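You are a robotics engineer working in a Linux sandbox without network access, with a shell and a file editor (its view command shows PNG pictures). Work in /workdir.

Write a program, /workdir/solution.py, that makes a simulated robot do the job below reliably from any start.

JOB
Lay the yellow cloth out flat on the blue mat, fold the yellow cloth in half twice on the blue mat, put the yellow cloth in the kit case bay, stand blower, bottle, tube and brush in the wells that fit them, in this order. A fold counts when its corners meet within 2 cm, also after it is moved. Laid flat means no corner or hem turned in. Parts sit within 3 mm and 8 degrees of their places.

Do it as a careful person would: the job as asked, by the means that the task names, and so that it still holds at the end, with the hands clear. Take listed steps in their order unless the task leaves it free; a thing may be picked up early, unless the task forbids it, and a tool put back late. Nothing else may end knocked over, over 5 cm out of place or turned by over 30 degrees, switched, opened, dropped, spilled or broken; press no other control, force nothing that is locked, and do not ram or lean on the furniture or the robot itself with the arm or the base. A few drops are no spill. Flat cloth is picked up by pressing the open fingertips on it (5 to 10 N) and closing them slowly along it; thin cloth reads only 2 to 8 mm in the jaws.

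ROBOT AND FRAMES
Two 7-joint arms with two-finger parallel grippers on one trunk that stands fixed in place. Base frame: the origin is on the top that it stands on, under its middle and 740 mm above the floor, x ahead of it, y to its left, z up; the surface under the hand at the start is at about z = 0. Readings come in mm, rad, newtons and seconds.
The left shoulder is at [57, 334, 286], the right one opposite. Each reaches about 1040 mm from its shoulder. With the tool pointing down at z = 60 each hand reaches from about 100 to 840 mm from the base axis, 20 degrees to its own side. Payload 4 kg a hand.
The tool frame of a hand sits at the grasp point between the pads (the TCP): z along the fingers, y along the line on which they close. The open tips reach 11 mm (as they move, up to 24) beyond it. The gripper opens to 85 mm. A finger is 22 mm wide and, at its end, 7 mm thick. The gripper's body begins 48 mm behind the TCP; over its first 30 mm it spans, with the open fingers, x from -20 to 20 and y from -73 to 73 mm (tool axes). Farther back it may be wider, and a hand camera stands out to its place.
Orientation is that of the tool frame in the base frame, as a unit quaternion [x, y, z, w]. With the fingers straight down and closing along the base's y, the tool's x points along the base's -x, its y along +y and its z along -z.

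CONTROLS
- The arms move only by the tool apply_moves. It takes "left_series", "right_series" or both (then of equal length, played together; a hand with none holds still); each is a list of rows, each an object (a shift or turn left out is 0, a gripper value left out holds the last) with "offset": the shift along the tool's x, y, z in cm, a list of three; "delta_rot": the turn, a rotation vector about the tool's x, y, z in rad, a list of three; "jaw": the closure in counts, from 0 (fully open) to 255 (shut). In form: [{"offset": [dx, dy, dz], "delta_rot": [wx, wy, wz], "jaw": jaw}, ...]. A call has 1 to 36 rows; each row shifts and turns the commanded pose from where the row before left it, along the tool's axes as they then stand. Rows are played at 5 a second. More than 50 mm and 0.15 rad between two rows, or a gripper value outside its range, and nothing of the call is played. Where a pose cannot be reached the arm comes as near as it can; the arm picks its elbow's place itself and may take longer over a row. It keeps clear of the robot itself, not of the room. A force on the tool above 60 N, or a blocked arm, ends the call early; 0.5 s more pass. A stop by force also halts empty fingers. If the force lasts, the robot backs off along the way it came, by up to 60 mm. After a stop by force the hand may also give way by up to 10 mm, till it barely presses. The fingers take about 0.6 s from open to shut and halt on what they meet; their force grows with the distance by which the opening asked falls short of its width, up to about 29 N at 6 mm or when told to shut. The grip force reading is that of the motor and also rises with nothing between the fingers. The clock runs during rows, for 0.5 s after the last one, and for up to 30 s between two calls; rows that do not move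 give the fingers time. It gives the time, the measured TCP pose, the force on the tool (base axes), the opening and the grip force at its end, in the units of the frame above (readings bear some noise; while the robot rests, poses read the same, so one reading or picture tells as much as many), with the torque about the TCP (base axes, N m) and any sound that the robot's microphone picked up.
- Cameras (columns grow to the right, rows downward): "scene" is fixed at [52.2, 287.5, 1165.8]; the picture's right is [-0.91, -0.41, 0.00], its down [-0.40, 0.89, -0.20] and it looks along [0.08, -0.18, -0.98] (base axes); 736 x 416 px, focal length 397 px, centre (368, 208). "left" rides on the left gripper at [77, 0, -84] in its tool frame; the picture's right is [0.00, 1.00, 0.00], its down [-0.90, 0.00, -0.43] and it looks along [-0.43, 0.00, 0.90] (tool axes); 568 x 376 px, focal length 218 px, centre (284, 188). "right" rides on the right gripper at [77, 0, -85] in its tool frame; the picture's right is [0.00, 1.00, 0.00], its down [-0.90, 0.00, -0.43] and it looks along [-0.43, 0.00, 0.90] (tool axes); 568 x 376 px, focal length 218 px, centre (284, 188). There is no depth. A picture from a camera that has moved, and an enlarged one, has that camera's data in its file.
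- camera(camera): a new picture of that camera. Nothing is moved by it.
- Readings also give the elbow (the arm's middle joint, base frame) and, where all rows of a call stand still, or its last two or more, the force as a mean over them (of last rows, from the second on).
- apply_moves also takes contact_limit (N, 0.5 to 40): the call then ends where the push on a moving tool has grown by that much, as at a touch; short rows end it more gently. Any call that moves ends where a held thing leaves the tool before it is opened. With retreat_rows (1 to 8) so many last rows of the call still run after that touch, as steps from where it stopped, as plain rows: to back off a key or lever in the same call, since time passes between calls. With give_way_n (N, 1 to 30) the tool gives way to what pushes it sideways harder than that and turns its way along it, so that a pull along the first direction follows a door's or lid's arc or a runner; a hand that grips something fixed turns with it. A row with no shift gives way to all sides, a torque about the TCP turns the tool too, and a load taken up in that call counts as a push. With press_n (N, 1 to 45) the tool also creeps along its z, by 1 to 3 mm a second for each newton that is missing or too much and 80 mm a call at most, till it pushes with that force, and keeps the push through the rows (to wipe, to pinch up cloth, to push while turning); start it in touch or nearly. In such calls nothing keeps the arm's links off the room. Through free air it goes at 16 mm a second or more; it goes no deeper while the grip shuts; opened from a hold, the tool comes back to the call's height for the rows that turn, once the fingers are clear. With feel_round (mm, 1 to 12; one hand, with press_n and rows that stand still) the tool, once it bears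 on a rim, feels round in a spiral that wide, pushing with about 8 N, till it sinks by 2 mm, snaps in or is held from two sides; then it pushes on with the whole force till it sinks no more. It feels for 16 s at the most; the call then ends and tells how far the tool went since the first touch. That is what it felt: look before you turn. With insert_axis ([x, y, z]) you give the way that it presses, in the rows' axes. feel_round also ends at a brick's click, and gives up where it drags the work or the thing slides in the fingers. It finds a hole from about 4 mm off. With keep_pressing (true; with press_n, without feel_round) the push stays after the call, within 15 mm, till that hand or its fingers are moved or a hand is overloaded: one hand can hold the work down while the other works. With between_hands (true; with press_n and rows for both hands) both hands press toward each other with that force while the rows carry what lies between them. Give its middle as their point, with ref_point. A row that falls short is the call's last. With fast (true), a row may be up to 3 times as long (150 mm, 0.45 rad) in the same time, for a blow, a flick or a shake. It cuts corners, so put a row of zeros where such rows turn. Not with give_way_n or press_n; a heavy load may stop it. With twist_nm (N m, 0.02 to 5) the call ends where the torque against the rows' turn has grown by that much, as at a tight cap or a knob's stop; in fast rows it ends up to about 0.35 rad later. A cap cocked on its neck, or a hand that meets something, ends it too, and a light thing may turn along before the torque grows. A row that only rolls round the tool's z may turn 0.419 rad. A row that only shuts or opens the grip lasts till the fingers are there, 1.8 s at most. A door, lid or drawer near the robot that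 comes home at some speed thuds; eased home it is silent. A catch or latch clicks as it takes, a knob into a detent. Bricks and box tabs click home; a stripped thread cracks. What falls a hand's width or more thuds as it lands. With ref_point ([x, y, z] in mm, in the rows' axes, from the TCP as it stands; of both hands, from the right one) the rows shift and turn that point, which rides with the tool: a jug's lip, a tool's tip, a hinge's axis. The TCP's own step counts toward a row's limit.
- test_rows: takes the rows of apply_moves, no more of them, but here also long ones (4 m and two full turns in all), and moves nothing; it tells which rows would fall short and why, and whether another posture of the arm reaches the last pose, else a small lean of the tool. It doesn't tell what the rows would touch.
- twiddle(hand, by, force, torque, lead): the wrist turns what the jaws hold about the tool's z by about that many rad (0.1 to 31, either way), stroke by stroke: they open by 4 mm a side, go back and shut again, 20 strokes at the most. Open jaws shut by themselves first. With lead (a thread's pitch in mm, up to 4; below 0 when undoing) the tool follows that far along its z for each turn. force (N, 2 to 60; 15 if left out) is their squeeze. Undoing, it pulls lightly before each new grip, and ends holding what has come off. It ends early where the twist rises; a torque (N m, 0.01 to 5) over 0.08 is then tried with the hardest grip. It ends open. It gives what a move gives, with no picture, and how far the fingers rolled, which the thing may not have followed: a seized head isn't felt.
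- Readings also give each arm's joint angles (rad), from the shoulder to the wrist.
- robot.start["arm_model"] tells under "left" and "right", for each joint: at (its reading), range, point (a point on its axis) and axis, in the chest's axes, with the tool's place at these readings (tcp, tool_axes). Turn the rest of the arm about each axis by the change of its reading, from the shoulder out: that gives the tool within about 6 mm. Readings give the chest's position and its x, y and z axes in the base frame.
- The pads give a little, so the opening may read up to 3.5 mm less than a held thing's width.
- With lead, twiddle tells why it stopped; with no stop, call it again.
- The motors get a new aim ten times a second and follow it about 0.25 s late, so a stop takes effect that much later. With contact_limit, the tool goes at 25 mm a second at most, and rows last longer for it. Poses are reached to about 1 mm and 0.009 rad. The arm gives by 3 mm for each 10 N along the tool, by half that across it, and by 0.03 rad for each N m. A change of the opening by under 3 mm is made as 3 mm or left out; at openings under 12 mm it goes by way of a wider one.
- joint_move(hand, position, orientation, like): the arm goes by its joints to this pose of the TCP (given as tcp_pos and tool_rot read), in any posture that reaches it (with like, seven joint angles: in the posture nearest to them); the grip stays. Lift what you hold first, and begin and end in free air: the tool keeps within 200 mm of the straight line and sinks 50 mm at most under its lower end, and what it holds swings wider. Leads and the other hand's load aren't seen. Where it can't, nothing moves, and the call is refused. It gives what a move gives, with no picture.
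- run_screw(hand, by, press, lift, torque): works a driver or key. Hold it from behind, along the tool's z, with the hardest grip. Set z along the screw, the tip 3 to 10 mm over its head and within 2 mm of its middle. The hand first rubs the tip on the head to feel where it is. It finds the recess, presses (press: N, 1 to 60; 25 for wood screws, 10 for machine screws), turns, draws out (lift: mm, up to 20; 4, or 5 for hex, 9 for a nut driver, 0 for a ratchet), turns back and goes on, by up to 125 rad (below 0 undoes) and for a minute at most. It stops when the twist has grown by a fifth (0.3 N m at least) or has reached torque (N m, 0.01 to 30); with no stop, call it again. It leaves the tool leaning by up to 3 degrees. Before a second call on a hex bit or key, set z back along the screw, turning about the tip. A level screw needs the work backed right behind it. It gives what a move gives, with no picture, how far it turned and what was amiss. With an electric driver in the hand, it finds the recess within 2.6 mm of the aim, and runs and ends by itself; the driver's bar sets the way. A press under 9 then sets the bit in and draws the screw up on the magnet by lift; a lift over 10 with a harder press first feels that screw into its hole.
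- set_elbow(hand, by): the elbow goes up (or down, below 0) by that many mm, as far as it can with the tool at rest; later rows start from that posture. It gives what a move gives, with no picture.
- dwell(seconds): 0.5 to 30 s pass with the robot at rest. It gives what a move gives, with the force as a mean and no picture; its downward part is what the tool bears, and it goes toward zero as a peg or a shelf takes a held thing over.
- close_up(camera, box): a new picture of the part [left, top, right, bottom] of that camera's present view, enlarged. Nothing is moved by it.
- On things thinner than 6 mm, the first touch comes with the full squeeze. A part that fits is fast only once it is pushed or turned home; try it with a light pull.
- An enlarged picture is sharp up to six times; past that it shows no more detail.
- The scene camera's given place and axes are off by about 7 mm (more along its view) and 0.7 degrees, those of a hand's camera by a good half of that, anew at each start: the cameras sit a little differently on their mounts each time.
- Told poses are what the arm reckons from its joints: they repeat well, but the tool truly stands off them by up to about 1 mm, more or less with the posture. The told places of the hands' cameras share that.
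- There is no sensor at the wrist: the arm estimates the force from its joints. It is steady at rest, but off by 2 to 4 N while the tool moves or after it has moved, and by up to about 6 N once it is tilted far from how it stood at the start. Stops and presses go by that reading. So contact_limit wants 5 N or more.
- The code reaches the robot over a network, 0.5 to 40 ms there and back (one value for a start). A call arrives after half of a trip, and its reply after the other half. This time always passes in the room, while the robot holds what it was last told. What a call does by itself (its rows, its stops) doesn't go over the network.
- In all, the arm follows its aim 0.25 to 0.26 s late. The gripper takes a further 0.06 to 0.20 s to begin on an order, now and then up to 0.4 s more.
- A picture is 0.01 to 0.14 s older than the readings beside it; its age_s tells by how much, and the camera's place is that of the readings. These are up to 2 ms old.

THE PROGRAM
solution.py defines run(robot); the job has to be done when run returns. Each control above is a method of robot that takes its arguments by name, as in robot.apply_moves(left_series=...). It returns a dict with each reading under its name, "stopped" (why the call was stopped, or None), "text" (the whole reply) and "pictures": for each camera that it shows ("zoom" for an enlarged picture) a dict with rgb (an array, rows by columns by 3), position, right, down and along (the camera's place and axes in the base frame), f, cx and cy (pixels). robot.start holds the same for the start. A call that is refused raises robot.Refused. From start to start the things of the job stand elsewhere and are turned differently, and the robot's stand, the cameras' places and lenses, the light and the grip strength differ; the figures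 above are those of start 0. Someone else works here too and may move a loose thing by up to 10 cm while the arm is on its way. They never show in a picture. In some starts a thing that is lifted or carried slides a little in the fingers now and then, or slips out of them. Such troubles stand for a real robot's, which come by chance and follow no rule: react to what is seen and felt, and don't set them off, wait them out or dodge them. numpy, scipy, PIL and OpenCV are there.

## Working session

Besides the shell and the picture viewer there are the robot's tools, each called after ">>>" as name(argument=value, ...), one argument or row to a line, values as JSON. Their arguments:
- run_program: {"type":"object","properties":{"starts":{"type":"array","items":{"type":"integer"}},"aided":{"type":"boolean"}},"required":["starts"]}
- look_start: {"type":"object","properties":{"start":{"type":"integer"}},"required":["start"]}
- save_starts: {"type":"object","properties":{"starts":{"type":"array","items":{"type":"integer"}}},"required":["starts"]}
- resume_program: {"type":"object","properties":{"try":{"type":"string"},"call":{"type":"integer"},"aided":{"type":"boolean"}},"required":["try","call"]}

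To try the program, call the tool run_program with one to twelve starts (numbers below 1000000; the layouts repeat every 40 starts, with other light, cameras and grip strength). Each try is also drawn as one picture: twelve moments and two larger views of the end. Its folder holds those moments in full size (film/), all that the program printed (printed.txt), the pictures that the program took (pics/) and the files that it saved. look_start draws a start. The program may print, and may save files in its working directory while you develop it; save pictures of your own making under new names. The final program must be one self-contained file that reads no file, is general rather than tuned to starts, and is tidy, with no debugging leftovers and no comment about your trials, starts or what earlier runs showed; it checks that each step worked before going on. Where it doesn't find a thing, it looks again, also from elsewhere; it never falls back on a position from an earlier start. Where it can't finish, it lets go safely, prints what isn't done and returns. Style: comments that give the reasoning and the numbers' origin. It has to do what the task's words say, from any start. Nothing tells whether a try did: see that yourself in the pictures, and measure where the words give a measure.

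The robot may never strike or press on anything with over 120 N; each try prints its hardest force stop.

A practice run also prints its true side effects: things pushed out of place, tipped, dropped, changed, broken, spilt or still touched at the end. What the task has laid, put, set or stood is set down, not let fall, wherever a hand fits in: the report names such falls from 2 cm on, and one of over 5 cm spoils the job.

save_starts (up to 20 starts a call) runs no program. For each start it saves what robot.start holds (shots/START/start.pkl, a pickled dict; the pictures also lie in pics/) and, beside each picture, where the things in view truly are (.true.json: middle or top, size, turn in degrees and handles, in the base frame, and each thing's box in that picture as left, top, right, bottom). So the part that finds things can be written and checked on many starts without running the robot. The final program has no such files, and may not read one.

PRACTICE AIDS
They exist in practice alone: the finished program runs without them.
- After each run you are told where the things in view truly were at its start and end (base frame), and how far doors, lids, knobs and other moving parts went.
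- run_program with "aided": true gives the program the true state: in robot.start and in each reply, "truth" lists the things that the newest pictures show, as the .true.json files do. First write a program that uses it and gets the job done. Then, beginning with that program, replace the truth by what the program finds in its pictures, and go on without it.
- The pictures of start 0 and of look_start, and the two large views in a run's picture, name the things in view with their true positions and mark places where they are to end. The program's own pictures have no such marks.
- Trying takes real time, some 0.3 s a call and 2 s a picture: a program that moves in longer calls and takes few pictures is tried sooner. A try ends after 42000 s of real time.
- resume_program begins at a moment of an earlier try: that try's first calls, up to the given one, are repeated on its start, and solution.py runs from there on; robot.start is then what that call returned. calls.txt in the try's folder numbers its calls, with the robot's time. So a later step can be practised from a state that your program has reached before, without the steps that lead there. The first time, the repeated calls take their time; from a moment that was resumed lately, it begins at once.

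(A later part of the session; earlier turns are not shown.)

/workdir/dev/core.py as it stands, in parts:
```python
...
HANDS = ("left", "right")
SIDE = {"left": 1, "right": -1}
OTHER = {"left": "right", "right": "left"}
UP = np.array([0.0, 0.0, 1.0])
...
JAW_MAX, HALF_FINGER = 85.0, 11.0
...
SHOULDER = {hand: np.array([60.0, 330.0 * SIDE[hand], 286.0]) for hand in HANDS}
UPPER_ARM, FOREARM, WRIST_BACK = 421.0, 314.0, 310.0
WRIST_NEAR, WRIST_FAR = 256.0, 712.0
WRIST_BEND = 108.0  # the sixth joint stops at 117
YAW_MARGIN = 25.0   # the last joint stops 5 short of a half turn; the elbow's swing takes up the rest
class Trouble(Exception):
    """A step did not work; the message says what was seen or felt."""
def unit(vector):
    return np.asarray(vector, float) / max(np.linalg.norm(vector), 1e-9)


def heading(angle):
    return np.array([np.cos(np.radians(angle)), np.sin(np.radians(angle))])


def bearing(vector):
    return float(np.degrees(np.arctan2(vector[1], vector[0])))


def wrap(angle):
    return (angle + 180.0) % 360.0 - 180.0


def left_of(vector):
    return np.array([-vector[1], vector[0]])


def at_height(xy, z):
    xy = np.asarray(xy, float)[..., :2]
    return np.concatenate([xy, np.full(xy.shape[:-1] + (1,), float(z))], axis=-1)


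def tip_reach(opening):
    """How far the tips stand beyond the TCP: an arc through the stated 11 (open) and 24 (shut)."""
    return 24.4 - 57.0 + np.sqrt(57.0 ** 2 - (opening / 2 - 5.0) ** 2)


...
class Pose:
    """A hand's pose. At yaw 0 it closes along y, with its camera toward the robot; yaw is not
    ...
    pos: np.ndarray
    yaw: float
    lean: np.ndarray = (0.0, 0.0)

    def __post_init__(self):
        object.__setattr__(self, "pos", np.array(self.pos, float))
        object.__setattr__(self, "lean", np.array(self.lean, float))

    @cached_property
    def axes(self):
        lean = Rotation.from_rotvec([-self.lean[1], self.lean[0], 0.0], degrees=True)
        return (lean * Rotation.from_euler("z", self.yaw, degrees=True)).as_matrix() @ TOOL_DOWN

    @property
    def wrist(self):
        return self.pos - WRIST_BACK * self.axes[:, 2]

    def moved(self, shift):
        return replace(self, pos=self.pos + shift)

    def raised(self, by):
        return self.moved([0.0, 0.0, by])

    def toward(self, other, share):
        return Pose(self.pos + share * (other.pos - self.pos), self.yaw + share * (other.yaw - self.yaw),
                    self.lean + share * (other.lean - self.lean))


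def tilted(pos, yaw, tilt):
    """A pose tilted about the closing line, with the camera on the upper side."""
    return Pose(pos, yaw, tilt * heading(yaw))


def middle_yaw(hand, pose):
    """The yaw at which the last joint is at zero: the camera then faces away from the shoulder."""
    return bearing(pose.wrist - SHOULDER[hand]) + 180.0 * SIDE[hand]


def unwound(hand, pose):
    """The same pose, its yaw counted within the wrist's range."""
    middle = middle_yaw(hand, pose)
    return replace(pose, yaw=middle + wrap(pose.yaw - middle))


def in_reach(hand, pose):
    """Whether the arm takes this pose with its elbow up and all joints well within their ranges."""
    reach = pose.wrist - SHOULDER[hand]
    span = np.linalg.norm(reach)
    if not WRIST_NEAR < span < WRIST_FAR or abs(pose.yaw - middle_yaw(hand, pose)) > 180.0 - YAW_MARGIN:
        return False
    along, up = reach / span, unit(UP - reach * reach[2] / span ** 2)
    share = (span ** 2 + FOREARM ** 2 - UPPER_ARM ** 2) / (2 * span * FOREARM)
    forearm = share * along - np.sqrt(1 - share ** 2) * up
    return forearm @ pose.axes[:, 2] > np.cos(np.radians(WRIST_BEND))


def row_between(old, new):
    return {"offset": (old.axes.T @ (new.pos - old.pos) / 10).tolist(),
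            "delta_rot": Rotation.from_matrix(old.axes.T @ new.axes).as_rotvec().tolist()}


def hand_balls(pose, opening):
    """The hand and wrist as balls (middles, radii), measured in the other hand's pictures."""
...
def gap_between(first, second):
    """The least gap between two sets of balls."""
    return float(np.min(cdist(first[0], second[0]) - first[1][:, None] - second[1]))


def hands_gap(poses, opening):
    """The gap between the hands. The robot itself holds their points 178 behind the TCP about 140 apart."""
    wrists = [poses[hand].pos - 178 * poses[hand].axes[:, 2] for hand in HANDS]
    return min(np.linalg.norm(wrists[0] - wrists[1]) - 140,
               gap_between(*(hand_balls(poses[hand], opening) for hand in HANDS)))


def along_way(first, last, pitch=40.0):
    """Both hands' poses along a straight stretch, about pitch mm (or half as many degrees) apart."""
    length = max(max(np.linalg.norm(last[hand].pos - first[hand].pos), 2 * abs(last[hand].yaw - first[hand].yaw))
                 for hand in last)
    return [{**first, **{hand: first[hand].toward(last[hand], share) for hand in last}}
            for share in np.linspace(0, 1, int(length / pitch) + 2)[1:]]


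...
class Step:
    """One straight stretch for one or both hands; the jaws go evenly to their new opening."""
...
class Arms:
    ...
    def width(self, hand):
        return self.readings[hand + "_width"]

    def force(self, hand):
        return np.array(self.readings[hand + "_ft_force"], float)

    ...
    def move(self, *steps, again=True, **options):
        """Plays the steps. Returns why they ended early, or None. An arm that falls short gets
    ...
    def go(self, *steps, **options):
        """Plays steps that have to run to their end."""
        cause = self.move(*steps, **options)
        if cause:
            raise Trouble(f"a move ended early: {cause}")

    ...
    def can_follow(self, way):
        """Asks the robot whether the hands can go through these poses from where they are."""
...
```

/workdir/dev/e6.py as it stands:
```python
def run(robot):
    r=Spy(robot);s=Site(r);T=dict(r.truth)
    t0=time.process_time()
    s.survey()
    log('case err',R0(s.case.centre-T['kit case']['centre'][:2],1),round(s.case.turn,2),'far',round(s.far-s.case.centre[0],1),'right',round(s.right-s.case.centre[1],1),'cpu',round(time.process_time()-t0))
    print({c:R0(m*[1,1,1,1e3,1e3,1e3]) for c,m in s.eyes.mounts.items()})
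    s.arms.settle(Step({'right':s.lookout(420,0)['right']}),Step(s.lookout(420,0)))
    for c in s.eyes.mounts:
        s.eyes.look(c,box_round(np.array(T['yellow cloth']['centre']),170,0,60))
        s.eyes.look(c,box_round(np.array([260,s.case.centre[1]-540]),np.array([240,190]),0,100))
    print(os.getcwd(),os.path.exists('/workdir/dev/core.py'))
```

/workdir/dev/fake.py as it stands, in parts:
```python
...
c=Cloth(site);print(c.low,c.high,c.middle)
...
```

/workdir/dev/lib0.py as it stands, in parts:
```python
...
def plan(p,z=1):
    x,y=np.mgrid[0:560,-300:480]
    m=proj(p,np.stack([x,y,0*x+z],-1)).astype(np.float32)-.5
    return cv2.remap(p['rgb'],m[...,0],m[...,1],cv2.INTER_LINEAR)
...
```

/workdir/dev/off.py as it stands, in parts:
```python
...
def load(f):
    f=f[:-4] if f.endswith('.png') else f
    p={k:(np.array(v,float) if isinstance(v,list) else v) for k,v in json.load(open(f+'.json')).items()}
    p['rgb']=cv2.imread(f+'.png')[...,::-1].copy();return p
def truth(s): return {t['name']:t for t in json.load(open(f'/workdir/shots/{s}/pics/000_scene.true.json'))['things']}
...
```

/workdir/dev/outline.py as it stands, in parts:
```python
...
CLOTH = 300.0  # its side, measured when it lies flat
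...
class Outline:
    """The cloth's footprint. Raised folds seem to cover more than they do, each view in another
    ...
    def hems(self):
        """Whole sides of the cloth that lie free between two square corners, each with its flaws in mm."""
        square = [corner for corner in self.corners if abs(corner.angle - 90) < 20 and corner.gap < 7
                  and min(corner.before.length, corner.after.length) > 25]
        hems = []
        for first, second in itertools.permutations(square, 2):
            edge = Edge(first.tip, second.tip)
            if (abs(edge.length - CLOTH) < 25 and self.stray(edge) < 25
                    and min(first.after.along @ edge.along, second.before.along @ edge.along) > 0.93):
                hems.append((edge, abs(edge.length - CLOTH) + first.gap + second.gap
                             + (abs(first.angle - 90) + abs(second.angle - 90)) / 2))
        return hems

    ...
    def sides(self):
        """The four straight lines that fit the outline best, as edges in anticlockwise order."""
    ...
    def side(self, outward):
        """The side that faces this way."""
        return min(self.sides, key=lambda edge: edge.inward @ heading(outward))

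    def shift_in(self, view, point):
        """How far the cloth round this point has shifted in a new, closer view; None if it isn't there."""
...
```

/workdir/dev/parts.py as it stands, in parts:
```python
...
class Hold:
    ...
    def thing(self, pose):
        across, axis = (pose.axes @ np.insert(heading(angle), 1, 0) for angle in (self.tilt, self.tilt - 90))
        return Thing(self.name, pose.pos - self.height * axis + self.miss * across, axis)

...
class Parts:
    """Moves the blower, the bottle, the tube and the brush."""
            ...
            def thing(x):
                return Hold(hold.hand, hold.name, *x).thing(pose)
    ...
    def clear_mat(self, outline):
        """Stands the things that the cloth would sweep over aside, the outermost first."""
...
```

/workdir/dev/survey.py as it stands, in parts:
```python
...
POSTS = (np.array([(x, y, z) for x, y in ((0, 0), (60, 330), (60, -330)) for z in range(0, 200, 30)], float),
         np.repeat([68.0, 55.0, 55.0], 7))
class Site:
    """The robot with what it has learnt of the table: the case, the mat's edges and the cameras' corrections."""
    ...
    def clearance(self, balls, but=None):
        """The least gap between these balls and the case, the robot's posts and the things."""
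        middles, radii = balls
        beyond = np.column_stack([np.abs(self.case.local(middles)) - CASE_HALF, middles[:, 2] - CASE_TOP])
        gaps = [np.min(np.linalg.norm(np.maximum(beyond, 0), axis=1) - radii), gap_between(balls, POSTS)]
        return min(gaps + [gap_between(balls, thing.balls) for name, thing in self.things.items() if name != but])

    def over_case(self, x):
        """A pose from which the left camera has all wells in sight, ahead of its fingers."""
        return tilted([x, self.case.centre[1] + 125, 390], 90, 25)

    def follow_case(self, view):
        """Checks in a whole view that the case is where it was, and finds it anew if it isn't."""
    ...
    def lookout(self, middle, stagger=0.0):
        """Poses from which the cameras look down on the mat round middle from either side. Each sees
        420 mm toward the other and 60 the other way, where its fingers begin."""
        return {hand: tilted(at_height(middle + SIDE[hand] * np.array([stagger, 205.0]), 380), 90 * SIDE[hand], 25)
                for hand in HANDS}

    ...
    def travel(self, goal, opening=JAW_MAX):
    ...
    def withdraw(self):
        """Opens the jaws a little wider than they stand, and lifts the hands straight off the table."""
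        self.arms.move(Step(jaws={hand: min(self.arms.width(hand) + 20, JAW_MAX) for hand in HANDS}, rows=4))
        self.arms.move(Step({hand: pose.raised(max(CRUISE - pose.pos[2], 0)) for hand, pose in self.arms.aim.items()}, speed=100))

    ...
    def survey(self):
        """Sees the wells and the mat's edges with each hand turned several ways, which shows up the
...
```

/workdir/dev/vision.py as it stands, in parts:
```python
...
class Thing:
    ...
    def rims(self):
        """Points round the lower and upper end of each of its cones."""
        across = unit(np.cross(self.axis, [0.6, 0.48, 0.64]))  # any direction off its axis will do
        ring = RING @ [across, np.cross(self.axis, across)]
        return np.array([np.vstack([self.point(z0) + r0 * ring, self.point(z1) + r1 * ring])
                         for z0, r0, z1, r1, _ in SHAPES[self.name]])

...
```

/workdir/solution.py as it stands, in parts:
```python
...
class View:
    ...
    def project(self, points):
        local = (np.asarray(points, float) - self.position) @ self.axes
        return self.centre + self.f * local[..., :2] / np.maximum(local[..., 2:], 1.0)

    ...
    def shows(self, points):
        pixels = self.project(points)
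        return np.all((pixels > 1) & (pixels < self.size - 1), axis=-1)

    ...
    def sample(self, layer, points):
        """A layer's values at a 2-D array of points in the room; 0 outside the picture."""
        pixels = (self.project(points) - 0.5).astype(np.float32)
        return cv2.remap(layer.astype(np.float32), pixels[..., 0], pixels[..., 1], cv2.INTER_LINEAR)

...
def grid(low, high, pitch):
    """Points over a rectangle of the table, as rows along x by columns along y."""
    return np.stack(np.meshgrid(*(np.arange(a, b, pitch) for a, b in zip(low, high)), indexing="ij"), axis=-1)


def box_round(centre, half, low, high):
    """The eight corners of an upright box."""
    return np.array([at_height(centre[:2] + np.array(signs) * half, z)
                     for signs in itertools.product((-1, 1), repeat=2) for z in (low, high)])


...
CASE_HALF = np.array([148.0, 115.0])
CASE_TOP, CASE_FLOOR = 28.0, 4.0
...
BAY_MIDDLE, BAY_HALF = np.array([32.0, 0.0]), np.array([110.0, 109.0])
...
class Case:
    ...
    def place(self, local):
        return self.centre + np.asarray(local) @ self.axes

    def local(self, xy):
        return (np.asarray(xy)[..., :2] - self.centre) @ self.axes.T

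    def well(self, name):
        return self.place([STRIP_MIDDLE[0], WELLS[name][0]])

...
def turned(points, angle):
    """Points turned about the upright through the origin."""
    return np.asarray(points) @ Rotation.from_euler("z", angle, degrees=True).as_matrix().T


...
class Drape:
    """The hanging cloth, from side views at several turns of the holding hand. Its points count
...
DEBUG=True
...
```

View /workdir/start0/pics/000_scene.png

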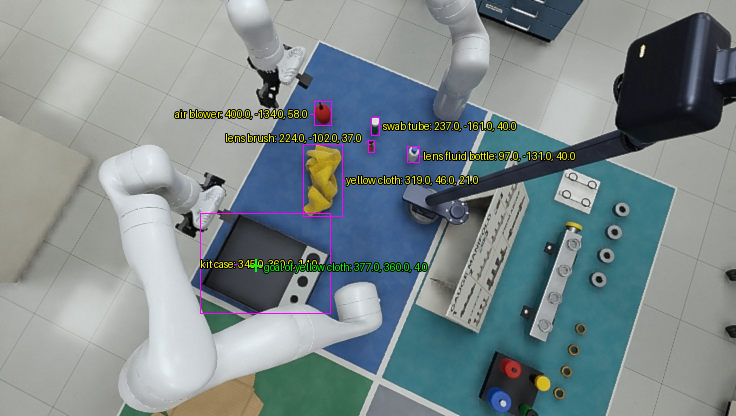

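```bash
cd /workdir; ls runs/015_start14 runs/015_start14/film; cat runs/015_start14/printed.txt | cut -c1-220 | head -60; cat shots/0/pics/000_scene.true.json | head -c 3000; ls dev/state | wc -l; cat summ.py
```

```text
runs/015_start14:
calls.txt
film
film.png
o0.pkl
o0.png
o1.pkl
o1.png
o2.pkl
o2.png
pics
printed.txt
scan0.pkl
scan1.pkl
solution.py

runs/015_start14/film:
00_0s.png
01_12s.png
02_31s.png
03_44s.png
04_57s.png
05_79s.png
06_95s.png
07_110s.png
08_123s.png
09_140s.png
10_164s.png
11_175s.png
#35 31s pinch {'left': (2.7, 6.2)}
-15 [[-59,-54,-361],[-80,26,-263],[10,5,-17],[-11,77,-203]]
15 [[-43,-61,-361],[-85,27,-262],[10,3,-17],[-16,81,-202]]
45 [[-34,-64,-362],[-84,36,-261],[10,3,-16],[-3,81,-201]]
75 [[-38,-65,-362],[-85,32,-262],[11,1,-16],[7,77,-203]]
105 [[-38,-65,-363],[-83,33,-263],[11,0,-16],[17,71,-203]]
135 [[-40,-64,-363],[-83,35,-262],[12,-1,-16],[21,69,-203]]
165 [[-37,-64,-364],[-83,32,-263],[12,-2,-16],[32,54,-206]]
195 [[-34,-63,-364],[-86,30,-263],[13,-2,-16],[39,39,-209]]
225 [[-35,-59,-364],[-86,24,-264],[12,-1,-16],[43,23,-210]]
255 [[-28,-56,-365],[-89,16,-264],[10,3,-17],[34,0,-212]]
285 [[-27,-56,-365],[-87,15,-265],[9,4,-17],[35,-2,-213]]
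#59 61s [(173, 7.0), (168, 6.1), (164, 5.7), (170, 5.1), (285, 5.0), (367, 4.8), (275, 4.4), (314, 3.4), (297, 2.7), (286, 2.6), (290, 2.3), (273, 2.1), (263, 2.1), (249, 2.0), (244, 2.0), (334, 1.9), (318, 1.8)]
#64 80s snatch 275 4.4 [352,-25,224] -90 1.9 [309,-632,441]
#65 83s level 250 [2.3, 1.9] ['[0,1,-1]', '[-2,-1,0]']
#82 110s pinch {'left': (1.5, 3.8)}
-15 [[-20,1,-1],[-20,4,-285],[27,54,-418],[-43,8,-295]]
15 [[-20,0,-1],[-21,-2,-285],[13,52,-419],[-44,-2,-296]]
45 [[-20,0,-1],[-22,1,-285],[23,52,-419],[-45,4,-296]]
75 [[-19,-1,-1],[-23,-2,-285],[16,54,-419],[-46,-2,-296]]
105 [[-20,-1,-1],[-23,-8,-285],[-2,55,-418],[-44,-15,-296]]
135 [[-19,-1,0],[-21,-14,-285],[-13,54,-418],[-42,-25,-296]]
165 [[-19,-1,-1],[-17,-20,-286],[-21,48,-419],[-35,-33,-297]]
195 [[-19,0,-1],[-18,-21,-285],[-23,46,-419],[-36,-36,-296]]
225 [[-18,1,0],[-18,-18,-285],[-23,48,-418],[-36,-33,-296]]
255 [[-17,1,-1],[-18,-19,-285],[-24,48,-419],[-34,-35,-296]]
285 [[-16,1,-2],[-18,-17,-286],[-18,51,-419],[-36,-30,-297]]
#106 140s [(164, 8.5), (164, 6.4), (163, 6.1), (368, 3.3), (407, 3.1), (327, 1.8), (380, 1.6), (292, 1.5)]
#111 159s snatch 292 1.5 [353,16,197] -90 1.5 [321,-386,611]
#112 164s level 270 [1.5, 1.5] ['[-1,-2,0]', '[-2,-1,1]']
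{"time_s": 0.0, "things": [{"name": "yellow cloth", "centre": [319.0, 46.0, 21.0], "corners": [[385.0, -47.0, 1.0], [334.0, 154.0, 1.0], [258.0, 116.0, 18.0], [311.0, -55.0, 9.0]], "top_z": 65.0, "own_corners": [[385.0, -47.0, 1.0], [312.0, 16.0, 10.0], [334.0, 154.0, 1.0], [312.0, -10.0, 38.0]], "lies_open": 0.19, "box": [303, 144, 342, 216]}, {"name": "blue mat", "top": [235.0, 60.0, 0.0], "size": [864.0, 594.0], "yaw": 90.0}, {"name": "kit case bay", "top": [377.0, 360.0, 4.0], "size": [218.0, 220.0], "yaw": 90.0}, {"name": "air blower", "centre": [400.0, -134.0, 58.0], "size": [50.0, 50.0, 116.0], "yaw": 28.0, "tilt": 0, "foot_top_z": [0.0, 116.0], "box": [314, 101, 331, 125]}, {"name": "lens fluid bottle", "centre": [97.0, -131.0, 40.0], "size": [30.0, 30.0, 80.0], "yaw": -44.0, "tilt": 0, "foot_top_z": [0.0, 80.0], "box": [407, 146, 419, 162]}, {"name": "swab tube", "centre": [237.0, -161.0, 40.0], "size": [24.0, 24.0, 80.0], "yaw": 1.0, "tilt": 0, "foot_top_z": [0.0, 80.0], "box": [371, 117, 379, 135]}, {"name": "lens brush", "centre": [224.0, -102.0, 37.0], "size": [16.0, 16.0, 74.0], "yaw": 115.0, "tilt": 0, "foot_top_z": [0.0, 74.0], "box": [368, 140, 374, 152]}, {"name": "kit case", "centre": [345.0, 360.0, 14.0], "size": [230.0, 296.0, 28.0], "yaw": 90.0, "tilt": 0, "foot_top_z": [0.0, 28.0], "box": [200, 213, 330, 313]}]}8
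import json,glob,sys,pickle
for s in sorted(int(p.split('/')[1]) for p in glob.glob('shots/*')):
    t=json.load(open(f'shots/{s}/pics/000_scene.true.json'))['things']
    print('==',s)
    for x in t:
        n=x['name']
        if n=='yellow cloth': print('  cloth',x['centre'],x['top_z'],x['own_corners'],x['lies_open'])
        else: print('  ',n,x.get('centre',x.get('top')),x.get('size'),x.get('yaw'),x.get('tilt',''))
```

```bash
cd /workdir; cp dev/cloth.py dev/cloth_old.py
cat > dev/cloth.py <<'EOF'
# ---------------------------------------------------------------- handling the cloth

PRESS = 0.8       # the arm gives 3 mm for 10 N: this and the cloth's 1.7 mm press with about 8 N
LAYER = 0.8       # what each further layer adds under the fingertips
PINCH = 26.0      # opening before a pinch: the ridge that it pushes up is half as high
BITE = 3.0        # how far the outer fingertip stands on the cloth
INSET = 14.0      # of a pinch from the corner: half a finger and a margin
EMPTY = 0.25      # shut jaws read 0.0, and 0.7 more for each layer between them
NEAR = 125.0      # the least x for hanging cloth, which then clears the mast's foot
HANG = np.array([350.0, 40.0, 470.0])  # the cloth's diagonal (424) then hangs clear of the case
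HANG_YAWS = 135.0 + np.arange(-150, 151, 30)
WATCH = tilted([350, -220, 215], -90, 75)
ASIDE = tilted([380, -330, 330], -90, 30)
LEANS = sorted(itertools.product((0, 5, -5, 10, -10, 15, -15, 20, -20, 28, 35), repeat=2), key=np.linalg.norm)
HEAP, FLAT, STRIP, PACKET, STOWED = range(5)


def tips_at(point, yaw, tilt):
    """The pose whose shut fingertips have their lowest edge at this point."""
    pose = tilted(np.zeros(3), yaw, tilt)
    low = pose.axes @ [-HALF_FINGER * np.clip(tilt / 20, -1, 1), 0, tip_reach(0)]
    low[2] = -tip_reach(0) * np.cos(np.radians(tilt)) - HALF_FINGER * abs(np.sin(np.radians(tilt)))
    return pose.moved(point - low)


def holding(point, yaw, lean):
    """The pose that has the shut fingertips' middle at this point."""
    pose = Pose(point, yaw, lean)
    return pose.moved(-tip_reach(0) * pose.axes[:, 2])


def eased(hand, pose):
    """The pose, leant about its fingertips as little as it takes to be in reach."""
    tips = pose.pos + tip_reach(0) * pose.axes[:, 2]
    away = unit((pose.wrist - SHOULDER[hand])[:2])
    options = (holding(tips, pose.yaw, pose.lean + way * more * away) for more in range(0, 41, 4) for way in (1, -1))
    return next((option for option in options if in_reach(hand, option)), pose)


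def shifted(poses, xy=(0, 0), z=0.0):
    return {hand: pose.moved(at_height(xy, z)) for hand, pose in poses.items()}


def pinch_points(edge, z=0.0, depth=BITE + PINCH):
    """Where the fingertips shut when an edge is pinched at both ends."""
    return at_height([edge.start + INSET * edge.along, edge.end - INSET * edge.along] + depth * edge.inward, z)


@dataclass(frozen=True)
class Way:
    """Both hands' poses from a pinch to its release; ends tells which end of the edge each one takes."""
    cost: float
    poses: list
    ends: dict


class Cloth:
    """Lays the cloth out, folds it and puts it into the bay. It looks before each step and
    goes on from the state that it sees, so a step that failed is made good."""

    def __init__(self, site):
        self.site, self.arms = site, site.arms
        self.stage, self.spreads = HEAP, 0
        self.random = np.random.default_rng(1)

    @property
    def middle(self):
        """Where the flat cloth is to lie: 18 inside the mat's far edge and 45 from the case."""
        return np.array([self.site.far - 18, self.site.case.outline()[:, 1].min() - 45]) - CLOTH / 2

    def in_bay(self, xy, margin=0.0):
        return bool(np.all(np.abs(self.site.case.local(xy) - BAY_MIDDLE) < BAY_HALF - margin))

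    def floor(self, xy):
        return CASE_FLOOR if self.in_bay(xy) else 0.0

    def look(self):
        """Finds the cloth and checks on the case from afar, then takes the outline from four sides."""
        site = self.site
        site.travel({**site.lookout(self.middle, 60), "left": site.over_case(self.middle[0] - 40)})
        whole = [site.eyes.look(hand) for hand in HANDS]
        site.follow_case(whole[0])
        rough = Outline(whole, (10, site.right), (site.far + 40, site.case.centre[1] + 140))
        low, high = rough.line.min(axis=0) - 30, rough.line.max(axis=0) + 30
        box, views = box_round((low + high) / 2, (high - low) / 2, 0, 20), []
        for stagger in (-90, 90):
            site.travel(site.lookout(np.clip(rough.middle, (300, -150), (400, 300)), stagger))
            views += [site.eyes.look(hand, box) for hand in HANDS]
        outline = Outline(views, low, high, self.floor(rough.middle) + 1)
        if DEBUG: dump(outline, self)
        return outline

    def stage_of(self, outline):
        """What the outline shows. A heap can look like a fold, so it counts one step on at the most."""
        lengths = np.array([[outline.side(outward + more).length for more in (0, 180)] for outward in (0, 90)])
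        stray = max(outline.stray(edge) for edge in outline.sides)
        inside = outline.line[:, 0].max() < self.site.far

        def sized(across, deep):
            return all(low < length < high for pair, (low, high) in zip(lengths, (across, deep)) for length in pair)

        # A fold whose corners miss by some mm leaves the cloth wider than its half by half of that.
        whole, half = (CLOTH - 9, CLOTH + 9), (CLOTH / 2 - 12, CLOTH / 2 + 6)
        packet = sized((half[0], half[1] + 4), (half[0], half[1] + 4)) and stray < 14
        stages = {STOWED: packet and self.in_bay(outline.line, -2), PACKET: packet and not self.in_bay(outline.middle),
                  STRIP: sized(whole, half) and stray < 10, FLAT: sized(whole, whole) and stray < 7}
        log('sides', R0(lengths), round(stray, 1))
        return max((stage for stage, seen in stages.items() if seen and inside and stage <= self.stage + 1), default=HEAP)

    # ------------------------------------------------------------ pinching

    def has_room(self, hand, pose, opening):
        return in_reach(hand, pose) and self.site.clearance(hand_balls(pose, opening)) > 3

    def pinch(self, poses, opening=PINCH, slide=(0, 0)):
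        """Presses the fingertips on the cloth and shuts them, which ends in these poses. The hands
        slide by that much meanwhile. Returns whether each one holds cloth."""
        start = shifted(poses, -np.asarray(slide), -PRESS - 0.6)  # open tips are 0.6 shorter
        self.arms.go(Step(shifted(start, z=13), speed=120), Step(start, speed=30),
                     Step(shifted(poses, z=-PRESS), dict.fromkeys(poses, 0), rows=6), Step(rows=1))
        log('pinch', {h: (self.arms.width(h), R0(self.arms.force(h))) for h in poses})
        return all(self.arms.width(hand) > EMPTY for hand in poses)

    def unpinch(self, poses, opening=PINCH, slide=(0, 0)):
        """Undoes a pinch: the fingertips press on the cloth and draw its ridge flat as they open."""
        end = shifted(poses, -np.asarray(slide), -PRESS - 0.6)
        self.arms.go(Step(shifted(poses, z=-PRESS), speed=30), Step(end, dict.fromkeys(poses, opening + 4), rows=7),
                     Step(rows=1), Step(shifted(end, z=9), speed=30), Step(shifted(end, z=70)))

    def pair_way(self, stations):
        """The best way for both hands to take the ends of an edge through these pairs of points, closing
        across it. They lean along the edge as little as it takes to have reach and room. None if none does."""
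        ways = []
        for first, *cameras in itertools.product((0, 1), (0, 180), (0, 180)):
            ends = {"left": first, "right": 1 - first}
            turns = np.unwrap([bearing(pair[first] - pair[1 - first]) for pair in stations], period=360)
            if np.abs(wrap(turns - 90)).max() > 112:  # the arms would cross
                continue
            yaws = {}
            for hand, camera in zip(HANDS, cameras):
                halfway = Pose(stations[len(turns) // 2][ends[hand]], turns.mean() + camera)
                yaws[hand] = turns - turns.mean() + unwound(hand, halfway).yaw

            def poses_at(index, tilts):
                return {hand: tips_at(stations[index][ends[hand]], yaws[hand][index], tilt) for hand, tilt in zip(HANDS, tilts)}

            def fits(poses):
                return (all(self.has_room(hand, pose, PINCH + 8) for hand, pose in poses.items())
                        and hands_gap(poses, PINCH + 8) > 4 and arms_gap(poses) > 10)

            take, lay = (next((tilts for tilts in LEANS if fits(poses_at(index, tilts))), None) for index in (0, -1))
            for start, end in ((take, lay), (take, take), (lay, lay)) if take and lay else ():
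                poses = [poses_at(index, tilts) for index, tilts in enumerate(np.linspace(start, end, len(stations)))]
                if all(fits(pair) for pair in poses):
                    turning = sum(abs(yaws[hand][0] - self.arms.aim[hand].yaw) for hand in HANDS) / 40
                    ways.append(Way(np.abs([start, end]).sum() + np.ptp(turns) / 6 + turning, poses, ends))
                    break
        return min(ways, key=lambda way: way.cost, default=None)

    def take_edge(self, outline, edge, way, layers):
        """Pinches an edge at both ends, after a last look from just above. The inner fingers stay
        where they are, so that the cloth isn't dragged. Returns whether both hands hold these layers."""
        slide, poses = PINCH / 2 * edge.inward, dict(way.poses[0])
        self.site.travel(shifted(poses, -slide, 70), PINCH)
        for hand, end in way.ends.items():
            point = pinch_points(edge, depth=8)[end][:2]
            shift = outline.shift_in(self.site.eyes.look(hand, box_round(point, 50, 0, 5)), point)
            if shift is None:
                raise Trouble("the cloth is no longer where it was")
            poses[hand] = poses[hand].moved(at_height(shift, LAYER * (layers - 1)))
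        log('way', round(way.cost), [(round(p.yaw), R0(p.lean)) for q in (way.poses[0], way.poses[-1]) for p in q.values()])
        if not self.arms.can_follow([poses] + way.poses[1:]):
            raise Trouble("the arms can't follow the way planned for the cloth")
        # A ridge of one layer reads 1.4 to 2.3.
        if self.pinch(poses, slide=slide) and (layers > 1 or all(self.arms.width(hand) < 2.9 for hand in HANDS)):
            return True
        self.unpinch(poses, slide=slide)
        return False

    def trailing_way(self, edge, hang, end, outward, run):
        """The way to lift the cloth by an edge till it hangs free, and trail it down so that this
        edge ends at the point end and faces outward. run is how far it is trailed."""
        points, back = pinch_points(edge), -heading(outward)
        swing = wrap(outward - bearing(-edge.inward))
        start, end = points.mean(axis=0), at_height(end + (BITE + PINCH) * back, self.floor(end))

        def station(middle, share):
            return middle + turned(points - start, share * swing)

        up = at_height(start[:2] + 0.45 * hang * edge.inward, hang + CASE_TOP)
        up[:2] = np.clip(up[:2], (NEAR, -np.inf), np.inf)
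        top = end + at_height(run * back, hang + CASE_TOP - end[2])
        stations = [points, station(start + [0.1, 0.1, 0.3] * (up - start), 0)]
        stations += [station(up + share * (top - up), share) for share in np.linspace(0, 1, int(abs(swing) / 25) + 3)]
        stations += [station(end + at_height(far * back, z), 1)
                     for far, z in ((run, hang), (run - 0.22 * hang, 0.78 * hang), (30, 25), (8, 6), (0, 0))]
        return self.pair_way(stations)

    def trail(self, way, outward, layers):
        self.arms.go(*(Step(poses, speed=170) for poses in way.poses[1:-4]), Step(rows=4))
        log('hanging', [self.arms.width(h) for h in HANDS])
        if DEBUG: SPY.peek()
        self.arms.go(*(Step(poses, speed=speed) for poses, speed in zip(way.poses[-4:-1], (110, 150, 70))))
        self.unpinch(shifted(way.poses[-1], z=LAYER * (layers - 1)), slide=-(PINCH / 2 + 2) * heading(outward))

    # ------------------------------------------------------------ laying it flat

    def spread(self, outline):
        """Trails the cloth out by the neatest hem, or by a long part of one. Returns whether it did."""
        edges = outline.hems + [(edge, 60 + (CLOTH - edge.length) / 3) for corner in outline.square_corners
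                                for edge in (corner.before, corner.after) if 190 < edge.length < CLOTH - 25]
        plans = []
        for (edge, flaws), outward in itertools.product(sorted(edges, key=lambda pair: pair[1])[:4], (0, 180)):
            if abs(wrap(outward - bearing(-edge.inward))) < 125 and pinch_points(edge)[:, 0].max() < self.site.far - 5:
                end = self.middle + CLOTH / 2 * heading(outward)
                run = min(end[0] - BITE - PINCH - NEAR, 370) if outward == 0 else 335
                way = self.trailing_way(edge, np.hypot(CLOTH, CLOTH - edge.length) - BITE - PINCH + 10, end, outward, run)
                if way:
                    plans.append((flaws + way.cost / 4, edge, way, outward))
        tried = []
        for _, edge, way, outward in sorted(plans, key=lambda plan: plan[0]):
            if edge not in tried and len(tried) < 2:
                tried.append(edge)
                log('spread', round(edge.length), 'faces', round(bearing(-edge.inward)), 'to', outward)
                if self.take_edge(outline, edge, way, 1):
                    self.trail(way, outward, 1)
                    return True
        return False

    def corner_pinch(self, corner):
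        """The left hand's pose and opening for pinching up a corner of the outline; None if it has no room."""
        edge = max(corner.before, corner.after, key=lambda edge: edge.length)
        if edge.length > 35 and corner.angle > 60:
            closing, opening = edge.inward, 30.0
            inset = min(INSET + self.random.uniform(0, 40), edge.length - 15)
            point = corner.tip + inset * (edge.along if edge is corner.after else -edge.along) + (BITE + opening / 2) * closing
        else:
            closing, opening = left_of(corner.inward), 40.0
            point = corner.tip + (corner.gap + 20) * corner.inward
        options = [unwound("left", tips_at(at_height(point, self.floor(point)), bearing(closing) + side, tilt))
                   for tilt in (0, 12, -12, 24, 36) for side in (90, -90)]
        options = [pose for pose in options if point[0] < self.site.far - 15
                   and self.has_room("left", pose, opening + 4) and in_reach("left", pose.raised(150))]
        pose = min(options, key=lambda pose: np.linalg.norm(pose.lean) + 0.05 * abs(pose.yaw - 100), default=None)
        return pose and (pose, opening)

    def take_corner(self, outline):
        """Lifts the cloth by the bend of its outline that looks most like one of its corners. Chance
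        has a share in the choice, lest the same heap come about again and again."""
        def looks(corner):
            return (min(corner.before.length, corner.after.length, 50) - abs(corner.angle - 78) - 3 * corner.gap
                    + self.random.uniform(0, 20))

        pinches = filter(None, map(self.corner_pinch, sorted(outline.corners, key=looks, reverse=True)))
        for pose, opening in itertools.islice(pinches, 3):
            log('corner', R0(pose.pos), opening, R0(pose.lean))
            self.site.travel({"left": pose.raised(70), "right": ASIDE}, opening)
            if self.pinch({"left": pose}, opening):
                self.arms.go(Step({"left": pose.raised(150)}, speed=120))
                return
            self.unpinch({"left": pose}, opening)
        raise Trouble("no corner of the cloth could be pinched up")

    def scan(self):
        """Hangs the cloth from the left hand and turns it before the right one's camera."""
        yaws = HANG_YAWS if self.arms.aim["left"].yaw < HANG_YAWS.mean() else HANG_YAWS[::-1]
        self.arms.go(Step({"left": tips_at(HANG, yaws[0], 0), "right": WATCH}, {"right": JAW_MAX}, speed=150), Step(rows=8))
        views = {}
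        for yaw in yaws:
            self.arms.go(Step({"left": tips_at(HANG, yaw, 0)}, rows=5), Step(rows=3))
            views[yaw] = self.site.eyes.look("right", box_round(HANG, 100, HANG[2] - 430, HANG[2] - 130))
        if DEBUG: dump_scan(HANG, views)
        return Drape(HANG, views)

    def snatch(self, tip):
        """Turns this tip of the hanging cloth toward the right hand, which takes it. Returns the spot, or None."""
        yaw = HANG_YAWS.mean() + np.clip(wrap(-82 - tip.facing - HANG_YAWS.mean()), -150, 150)
        facing = np.clip(wrap(tip.facing + yaw), -88, -60)
        spot = HANG + turned(tip.point - 16 * unit(tip.point), yaw) - at_height(18 * heading(facing), 0)
        pose = tilted(spot, facing, 70)
        ready, there = (pose.moved(-back * pose.axes[:, 2]) for back in (100, tip_reach(0)))
        if not (in_reach("right", ready) and self.has_room("right", there, 56)):
            log('no reach', R0(spot), round(facing))
            return None
        turn_rows = int(abs(yaw - self.arms.aim["left"].yaw) / 6) + 1
        self.arms.go(Step({"left": tips_at(HANG, yaw, 0), "right": ready}, {"right": 56}, rows=turn_rows), Step(rows=10))
        self.arms.go(Step({"right": there}, speed=80), Step(jaws={"right": 0}, rows=4), Step(rows=1))
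        log('snatch', round(tip.distance), round(tip.seen, 1), round(np.linalg.norm(tip.point[:2])), R0(spot), round(facing), self.arms.width("right"))
        if self.arms.width("right") > EMPTY:
            return spot
        self.arms.go(Step(jaws={"right": 56}, rows=2), Step({"right": ready}))
        return None

    def lay_from_air(self, spot):
        """Swings the line between the two grips level, and trails the cloth onto the mat toward the
        robot. The grips stay crumpled, but the hem that hung lowest comes to lie free and straight."""
        span = np.linalg.norm(spot - HANG) - 4
        far, y = self.site.far, self.middle[1] - 10
        yaws = {"left": 90 if self.arms.aim["left"].yaw < 180 else 255, "right": -90}
        way = [{hand: eased(hand, holding([far + dx, y + SIDE[hand] * span / 2, z], yaws[hand], (0, 0))) for hand in HANDS}
               for dx, z in ((30, 335), (-35, 270), (-165, 140), (-285, 25), (-315, 10))]
        now, first, swing = dict(self.arms.aim), unit(HANG - spot), []
        for share in np.linspace(0, 1, 7)[1:]:
            line = span * unit((1 - share) * first + share * np.array([0, 1, 0]))
            upper = HANG + [share, share, share ** 2] * ([far + 30, y + span / 2, 335] - HANG)
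            poses = {hand: now[hand].toward(way[0][hand], share) for hand in HANDS}
            swing.append({hand: holding(point, pose.yaw, pose.lean)
                          for (hand, pose), point in zip(poses.items(), (upper, upper - line))})
        self.arms.go(*(Step(poses, speed=150) for poses in swing), Step(rows=5))
        log('level', round(span), [self.arms.width(h) for h in HANDS])
        if DEBUG: SPY.peek()
        self.arms.go(*(Step(poses, speed=140) for poses in way[1:]),
                     Step(shifted(way[-1], z=6), dict.fromkeys(HANDS, 36), rows=3), Step(rows=2),
                     Step(shifted(way[-1], z=90), speed=150))

    def flatten(self, outline):
        """Held at both ends of a hem, the cloth falls open. A heap shows no hem, so it is first hung
        from one corner, which brings the next ones out along its lower rim."""
        self.spreads += 1
        if self.spreads <= 3 and self.spread(outline):
            return
        self.spreads = 0
        self.take_corner(outline)
        tips = sorted((tip for tip in self.scan().tips if 200 < tip.distance < 345), key=lambda tip: -tip.promise)
        log('tips', [(round(t.distance), round(t.promise, 1)) for t in tips])
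        for tip in tips[:3]:
            spot = self.snatch(tip)
            if spot is not None:
                self.lay_from_air(spot)
                return
        raise Trouble("no second corner of the hanging cloth could be taken")

    # ------------------------------------------------------------ folding and stowing

    def fold(self, outline, sides, layers):
        """Lays one of these sides on the opposite one. The arc stays inside the half circle round the
        crease, so the lower half is never pulled."""
        plans = []
        for outward in sides:
            edge, goal = outline.side(outward), outline.side(outward + 180)
            start, end = pinch_points(edge), pinch_points(goal, 4 + 3 * layers)[::-1]
            way = self.pair_way([start + share * (end - start) + 90 * np.sin(np.pi * share) * UP
                                 for share in np.linspace(0, 1, 11)])
            if way:
                plans.append((way, edge, goal))
        if not plans:
            self.stage = HEAP
            self.flatten(outline)
            return
        way, edge, goal = min(plans, key=lambda plan: plan[0].cost)
        log('fold', round(bearing(-edge.inward)))
        if not self.take_edge(outline, edge, way, layers):
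            raise Trouble("the edge to be folded over wasn't pinched up")
        self.arms.go(*(Step(poses, speed=90) for poses in way.poses[1:]), Step(rows=2))
        if DEBUG: SPY.peek(); [self.site.robot.camera(camera=h) for h in HANDS]
        past = shifted(way.poses[-1], -(PINCH + 10) * goal.inward, 2)
        self.arms.go(Step(shifted(way.poses[-1], -18 * goal.inward), dict.fromkeys(HANDS, 36), rows=5),
                     Step(past, speed=40), Step(shifted(past, z=70), speed=120))

    def stow(self, outline):
        """Carries the packet by its far side, where all four hems lie, and trails it into the bay."""
        case, edge = self.site.case, outline.side(0)
        end = case.place(BAY_MIDDLE + [CLOTH / 4, 0])
        way = self.trailing_way(edge, CLOTH / 2 - BITE - PINCH + 12, end, case.turn, 135)
        if way is None:
            raise Trouble("no way into the bay was found for the cloth")
        log('stow')
        if not self.take_edge(outline, edge, way, 4):
            raise Trouble("the folded cloth wasn't pinched up")
        self.trail(way, case.turn, 4)

    def recover(self):
        """After a step that failed: lowers what is still held onto the mat, and frees the hands."""
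        arms = self.arms
        holders = [hand for hand in HANDS if arms.jaw[hand] < 5 and arms.width(hand) > EMPTY]
        if holders:
            hand, idle = holders[0], OTHER[holders[0]]
            arms.move(Step(jaws={idle: 40}, rows=3), Step({idle: arms.aim[idle].raised(50)}, speed=100))
            arms.move(Step({idle: tilted([380, 400 * SIDE[idle], 330], 90 * SIDE[idle], 25)}))
            height, yaw = max(arms.aim[hand].pos[2] - tip_reach(0), 60), np.clip(SIDE[hand] * arms.aim[hand].yaw, 45, 240)
            way = [at_height(self.middle + [30, 0], height), at_height(self.middle - [30 + height / 6, 0], 30)]
            arms.move(*(Step({hand: eased(hand, holding(point, SIDE[hand] * yaw, (0, 0)))}, speed=130) for point in way))
        self.site.withdraw()

    def finish(self):
        steps = {HEAP: self.flatten, FLAT: lambda outline: self.fold(outline, [180], 1),
                 STRIP: lambda outline: self.fold(outline, [90, -90], 2), PACKET: self.stow}
        for _ in range(ROUNDS):
            try:
                outline = self.look()
                self.stage = self.stage_of(outline)
                log('STAGE', self.stage, SPY.cloth())
                if DEBUG: SPY.stages.append(self.stage); SPY.check_stop(self)
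                if self.stage == STOWED:
                    return
                steps[self.stage](outline)
            except Trouble as trouble:
                print("Trying again:", trouble)
                self.recover()
        raise Trouble("the cloth didn't come to lie as it should")
EOF
python3 - <<'EOF'
import re
p='/workdir/dev/core.py';s=open(p).read()
old=s[s.index('def in_reach(hand, pose):'):s.index('def row_between')]
new='''def forearm(hand, pose):
    """The direction from the elbow, in its highest place, to the wrist."""
    reach = pose.wrist - SHOULDER[hand]
    span = np.linalg.norm(reach)
    share = np.clip((span ** 2 + FOREARM ** 2 - UPPER_ARM ** 2) / (2 * span * FOREARM), -1, 1)
    return share * reach / span - np.sqrt(1 - share ** 2) * unit(UP - reach * reach[2] / span ** 2)


def in_reach(hand, pose):
    """Whether the arm takes this pose with its elbow up and all joints well within their ranges."""
    return (WRIST_NEAR < np.linalg.norm(pose.wrist - SHOULDER[hand]) < WRIST_FAR
            and abs(pose.yaw - middle_yaw(hand, pose)) < 180.0 - YAW_MARGIN
            and forearm(hand, pose) @ pose.axes[:, 2] > np.cos(np.radians(WRIST_BEND)))


'''
s=s.replace(old,new)
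s=s.replace('''def along_way(''','''def arms_gap(poses):
    """The gap between the forearms, which are about 100 thick."""
    left, right = (poses[hand].wrist - np.linspace(0, FOREARM, 9)[:, None] * forearm(hand, poses[hand]) for hand in HANDS)
    return cdist(left, right).min() - 140


def along_way(''').replace("which are about 100 thick","which the robot keeps about 140 apart")
open(p,'w').write(s)
p='/workdir/dev/outline.py';s=open(p).read()
s=s.replace('''    @cached_property
    def hems(self):''','''    @property
    def square_corners(self):
        return [corner for corner in self.corners if abs(corner.angle - 90) < 20 and corner.gap < 7
                and min(corner.before.length, corner.after.length) > 25]

    @cached_property
    def hems(self):''')
s=s.replace('''        square = [corner for corner in self.corners if abs(corner.angle - 90) < 20 and corner.gap < 7
                  and min(corner.before.length, corner.after.length) > 25]
''','').replace('itertools.permutations(square, 2)','itertools.permutations(self.square_corners, 2)')
open(p,'w').write(s)
p='/workdir/dev/survey.py';s=open(p).read()
old=s[s.index('        beyond = np.column_stack'):s.index('        return min(gaps +')]
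new='''        local = self.case.local(middles)
        outside = np.linalg.norm(np.maximum(np.abs(local) - CASE_HALF, 0), axis=1)
        inside = np.maximum(np.min(BAY_HALF - np.abs(local - BAY_MIDDLE), axis=1), 0)
        walls = np.hypot(outside + inside, np.maximum(middles[:, 2] - CASE_TOP, 0))
        gaps = [np.min(walls - radii), gap_between(balls, POSTS)]
'''
s=s.replace(old,new).replace("these balls and the case, the","these balls and the case's walls, the")
open(p,'w').write(s)
EOF
cat > dev/spy.py <<'EOF'
import time,pickle,os,traceback,builtins
NAMES={'blower':'air blower','bottle':'lens fluid bottle','tube':'swab tube','brush':'lens brush'}
ROUNDS=12;STOP=None;DEBUG=True
class Done(Exception): pass
class Spy:
    """dev wrapper: logs notable replies and keeps the truth"""
    def __init__(s,robot):
        global SPY;SPY=s
        s._r=robot;s.Refused=robot.Refused;s.start=dict(robot.start);s.truth={};s.clock=0;s.n=0;s.stages=[];s.troubles=[];s.k=0;s.pics=0
        s.resumed=s.start.get('clock',1)>0
        if s.resumed:
            s.start.update(s.dwell(seconds=.5))
            s.start['pictures']={c:s.camera(camera=c)['pictures'][c] for c in('scene','left','right')}
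        s.note(s.start)
    def note(s,r):
        for t in r.get('truth') or []: s.truth[t['name']]=t
        s.clock=r.get('clock',s.clock)
    def __getattr__(s,k):
        f=getattr(s._r,k)
        def g(**kw):
            s.n+=1
            r=f(**kw);s.note(r)
            if k in('apply_moves','dwell','joint_move','set_elbow'):
                extra=[l[:170] for l in r['text'].split('\n') if not l.startswith(('left_','right_','chest','clock','left joints','right joints')) and 'changed by as much' not in l and 'so far' not in l]
                if extra: log('   !',extra)
            if k=='test_rows' and ('every row is in reach' not in r['text'] or 'fall short' in r['text']): log('   test:',r['text'][:260].replace('\n',' '))
            return r
        return g
    def peek(s):
        if s.truth: s.camera(camera='scene')
    def cloth(s):
        t=s.truth.get('yellow cloth')
        return '' if t is None else f"{np.array(t['own_corners']).astype(int).tolist()} top {t['top_z']:.0f} open {t['lies_open']}".replace(', ',',')
    def corners(s): return np.array(s.truth['yellow cloth']['own_corners'])
    def check_stop(s,c):
        if STOP and STOP(c): raise Done()
def log(*a):
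    with open('log.txt','a') as f: builtins.print(f'#{SPY.n} {SPY.clock:.0f}s',*a,file=f)
def print(*a): log('PRINT',*a);SPY.troubles.append(' '.join(map(str,a)))
def R0(x,d=0): return str(np.round(np.array(x,float),d).tolist() if d else np.round(np.array(x,float)).astype(int).tolist()).replace(' ','')
def miss(t):
    u=SPY.truth.get(NAMES[t.name])
    return '' if u is None else 'err'+R0(t.point(t.height/2)-u['centre'],1)+(f"tilt{u['tilt']}" if u['tilt'] else '')
def true_hold(hold,pose): return miss(hold.thing(pose))
def true_well(name,well):
    u=SPY.truth.get('kit case')
    return '' if u is None else R0(well-Case(np.array(u['centre'][:2]),u['yaw']-90).well(name),1)
def dump_hold(views,hold,pose):
    ims=[]
    for v in views:
        im=v.picture['rgb'].copy()
        for p in v.project(hold.thing(pose).rims.reshape(-1,3)): cv2.circle(im,tuple(int(x) for x in np.clip(p,-9999,9999)),0,(255,255,0),1)
        ims.append(cv2.resize(im,(426,282)))
    cv2.imwrite(f'hold{SPY.n:03d}.jpg',np.hstack(ims)[...,::-1])
def dump(o,c,scale=1.2):
    half=max(np.ptp(o.line,axis=0).max()/2+25,130);scale=240/half;mid=(o.line.min(0)+o.line.max(0))/2
    pts=grid(mid-half,mid+half,1/scale)[::-1,::-1];v=o.views[0];name=f'o{SPY.k:02d}';SPY.k+=1
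    im=np.ascontiguousarray(np.dstack([v.sample(v.picture['rgb'][...,k],at_height(pts,o.z)) for k in range(3)]).astype(np.uint8))
    px=lambda p:tuple(int(round(v)) for v in((pts[0,0]-p[:2])*scale)[::-1])
    for p in o.line[::4]: cv2.circle(im,px(p),0,(255,255,255),1)
    for e,f in o.hems: cv2.line(im,px(e.start-5*e.inward),px(e.end-5*e.inward),(0,255,0),1)
    if 'yellow cloth' in SPY.truth:
        for q in SPY.corners(): cv2.circle(im,px(q),3,(255,0,255),1)
    cv2.putText(im,f'{o.area/9e4:.2f} #{SPY.n}',(3,44),0,.6,(255,255,255),1)
    cv2.imwrite(name+'.png',im[...,::-1]);log('look',name)
    pickle.dump([(v.camera,dict(v.picture),SITE.eyes.mounts[v.camera]) for v in o.views]+[SPY.truth.get('yellow cloth')],open(name+'.pkl','wb'))
def key_of(r): return '/workdir/dev/state/%.3f.pkl'%r.start['pictures']['scene']['position'].sum()
def keep(s):
    pickle.dump((s.eyes.mounts,(s.case.centre,s.case.turn),s.far,s.right),open(key_of(s.robot),'wb'))
def site_for(r):
    global SITE
    SITE=s=Site(r)
    if r.resumed: s.eyes.mounts,c,s.far,s.right=pickle.load(open(key_of(r),'rb'));s.case=Case(*c)
    else: s.survey();keep(s)
    return s
NS=[0]
def dump_scan(grip,views):
    pickle.dump((grip,[(y,v.camera,dict(v.picture),SITE.eyes.mounts[v.camera]) for y,v in views.items()],SPY.truth.get('yellow cloth')),open(f'scan{NS[0]}.pkl','wb'));NS[0]+=1
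def guarded(f):
    def run(robot):
        r=Spy(robot)
        try: f(r);end='ok'
        except Done: end='stop'
        except Exception as e: log(traceback.format_exc());end=repr(e)[:150]
        builtins.print(end,f'{r.clock:.0f}s stages',''.join(map(str,r.stages)),'troubles',len(r.troubles))
    return run
EOF
cat > dev/e11.py <<'EOF'
ROUNDS=7
STOP=lambda c:len(SPY.stages)>1 and SPY.stages[-2]>=1 and SPY.stages[-1]==0
@guarded
def run(r):
    s=site_for(r);c=Cloth(s);p=Parts(s)
    p.clear_mat(c.look())
    log('CLEARED')
    c.finish()
EOF
./mk core vision survey outline hang cloth parts spy e11 && python3 -m pyflakes solution.py 2>&1 | head; cat dev/fake.py
```

```text
python3.13: No module named pyflakes
from off import *
G=code('core','vision','survey','outline','cloth');globals().update({k:v for k,v in G.items() if not k.startswith('__')})
import types,time
site=types.SimpleNamespace(arms=None,case=Case(np.array([345.,360]),0),far=532,right=-372)
c=Cloth(site);print(c.low,c.high,c.middle)
for L in(75,120,280):
  for b in range(0,360,45):
    t=time.time();m=np.array([430,60]) if L<200 else c.middle-150*left_of(heading(b));p=c.plan_spread(Edge(m-L/2*heading(b),m+L/2*heading(b)));print(L,b,p and p[-1],round(time.time()-t,1))
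```

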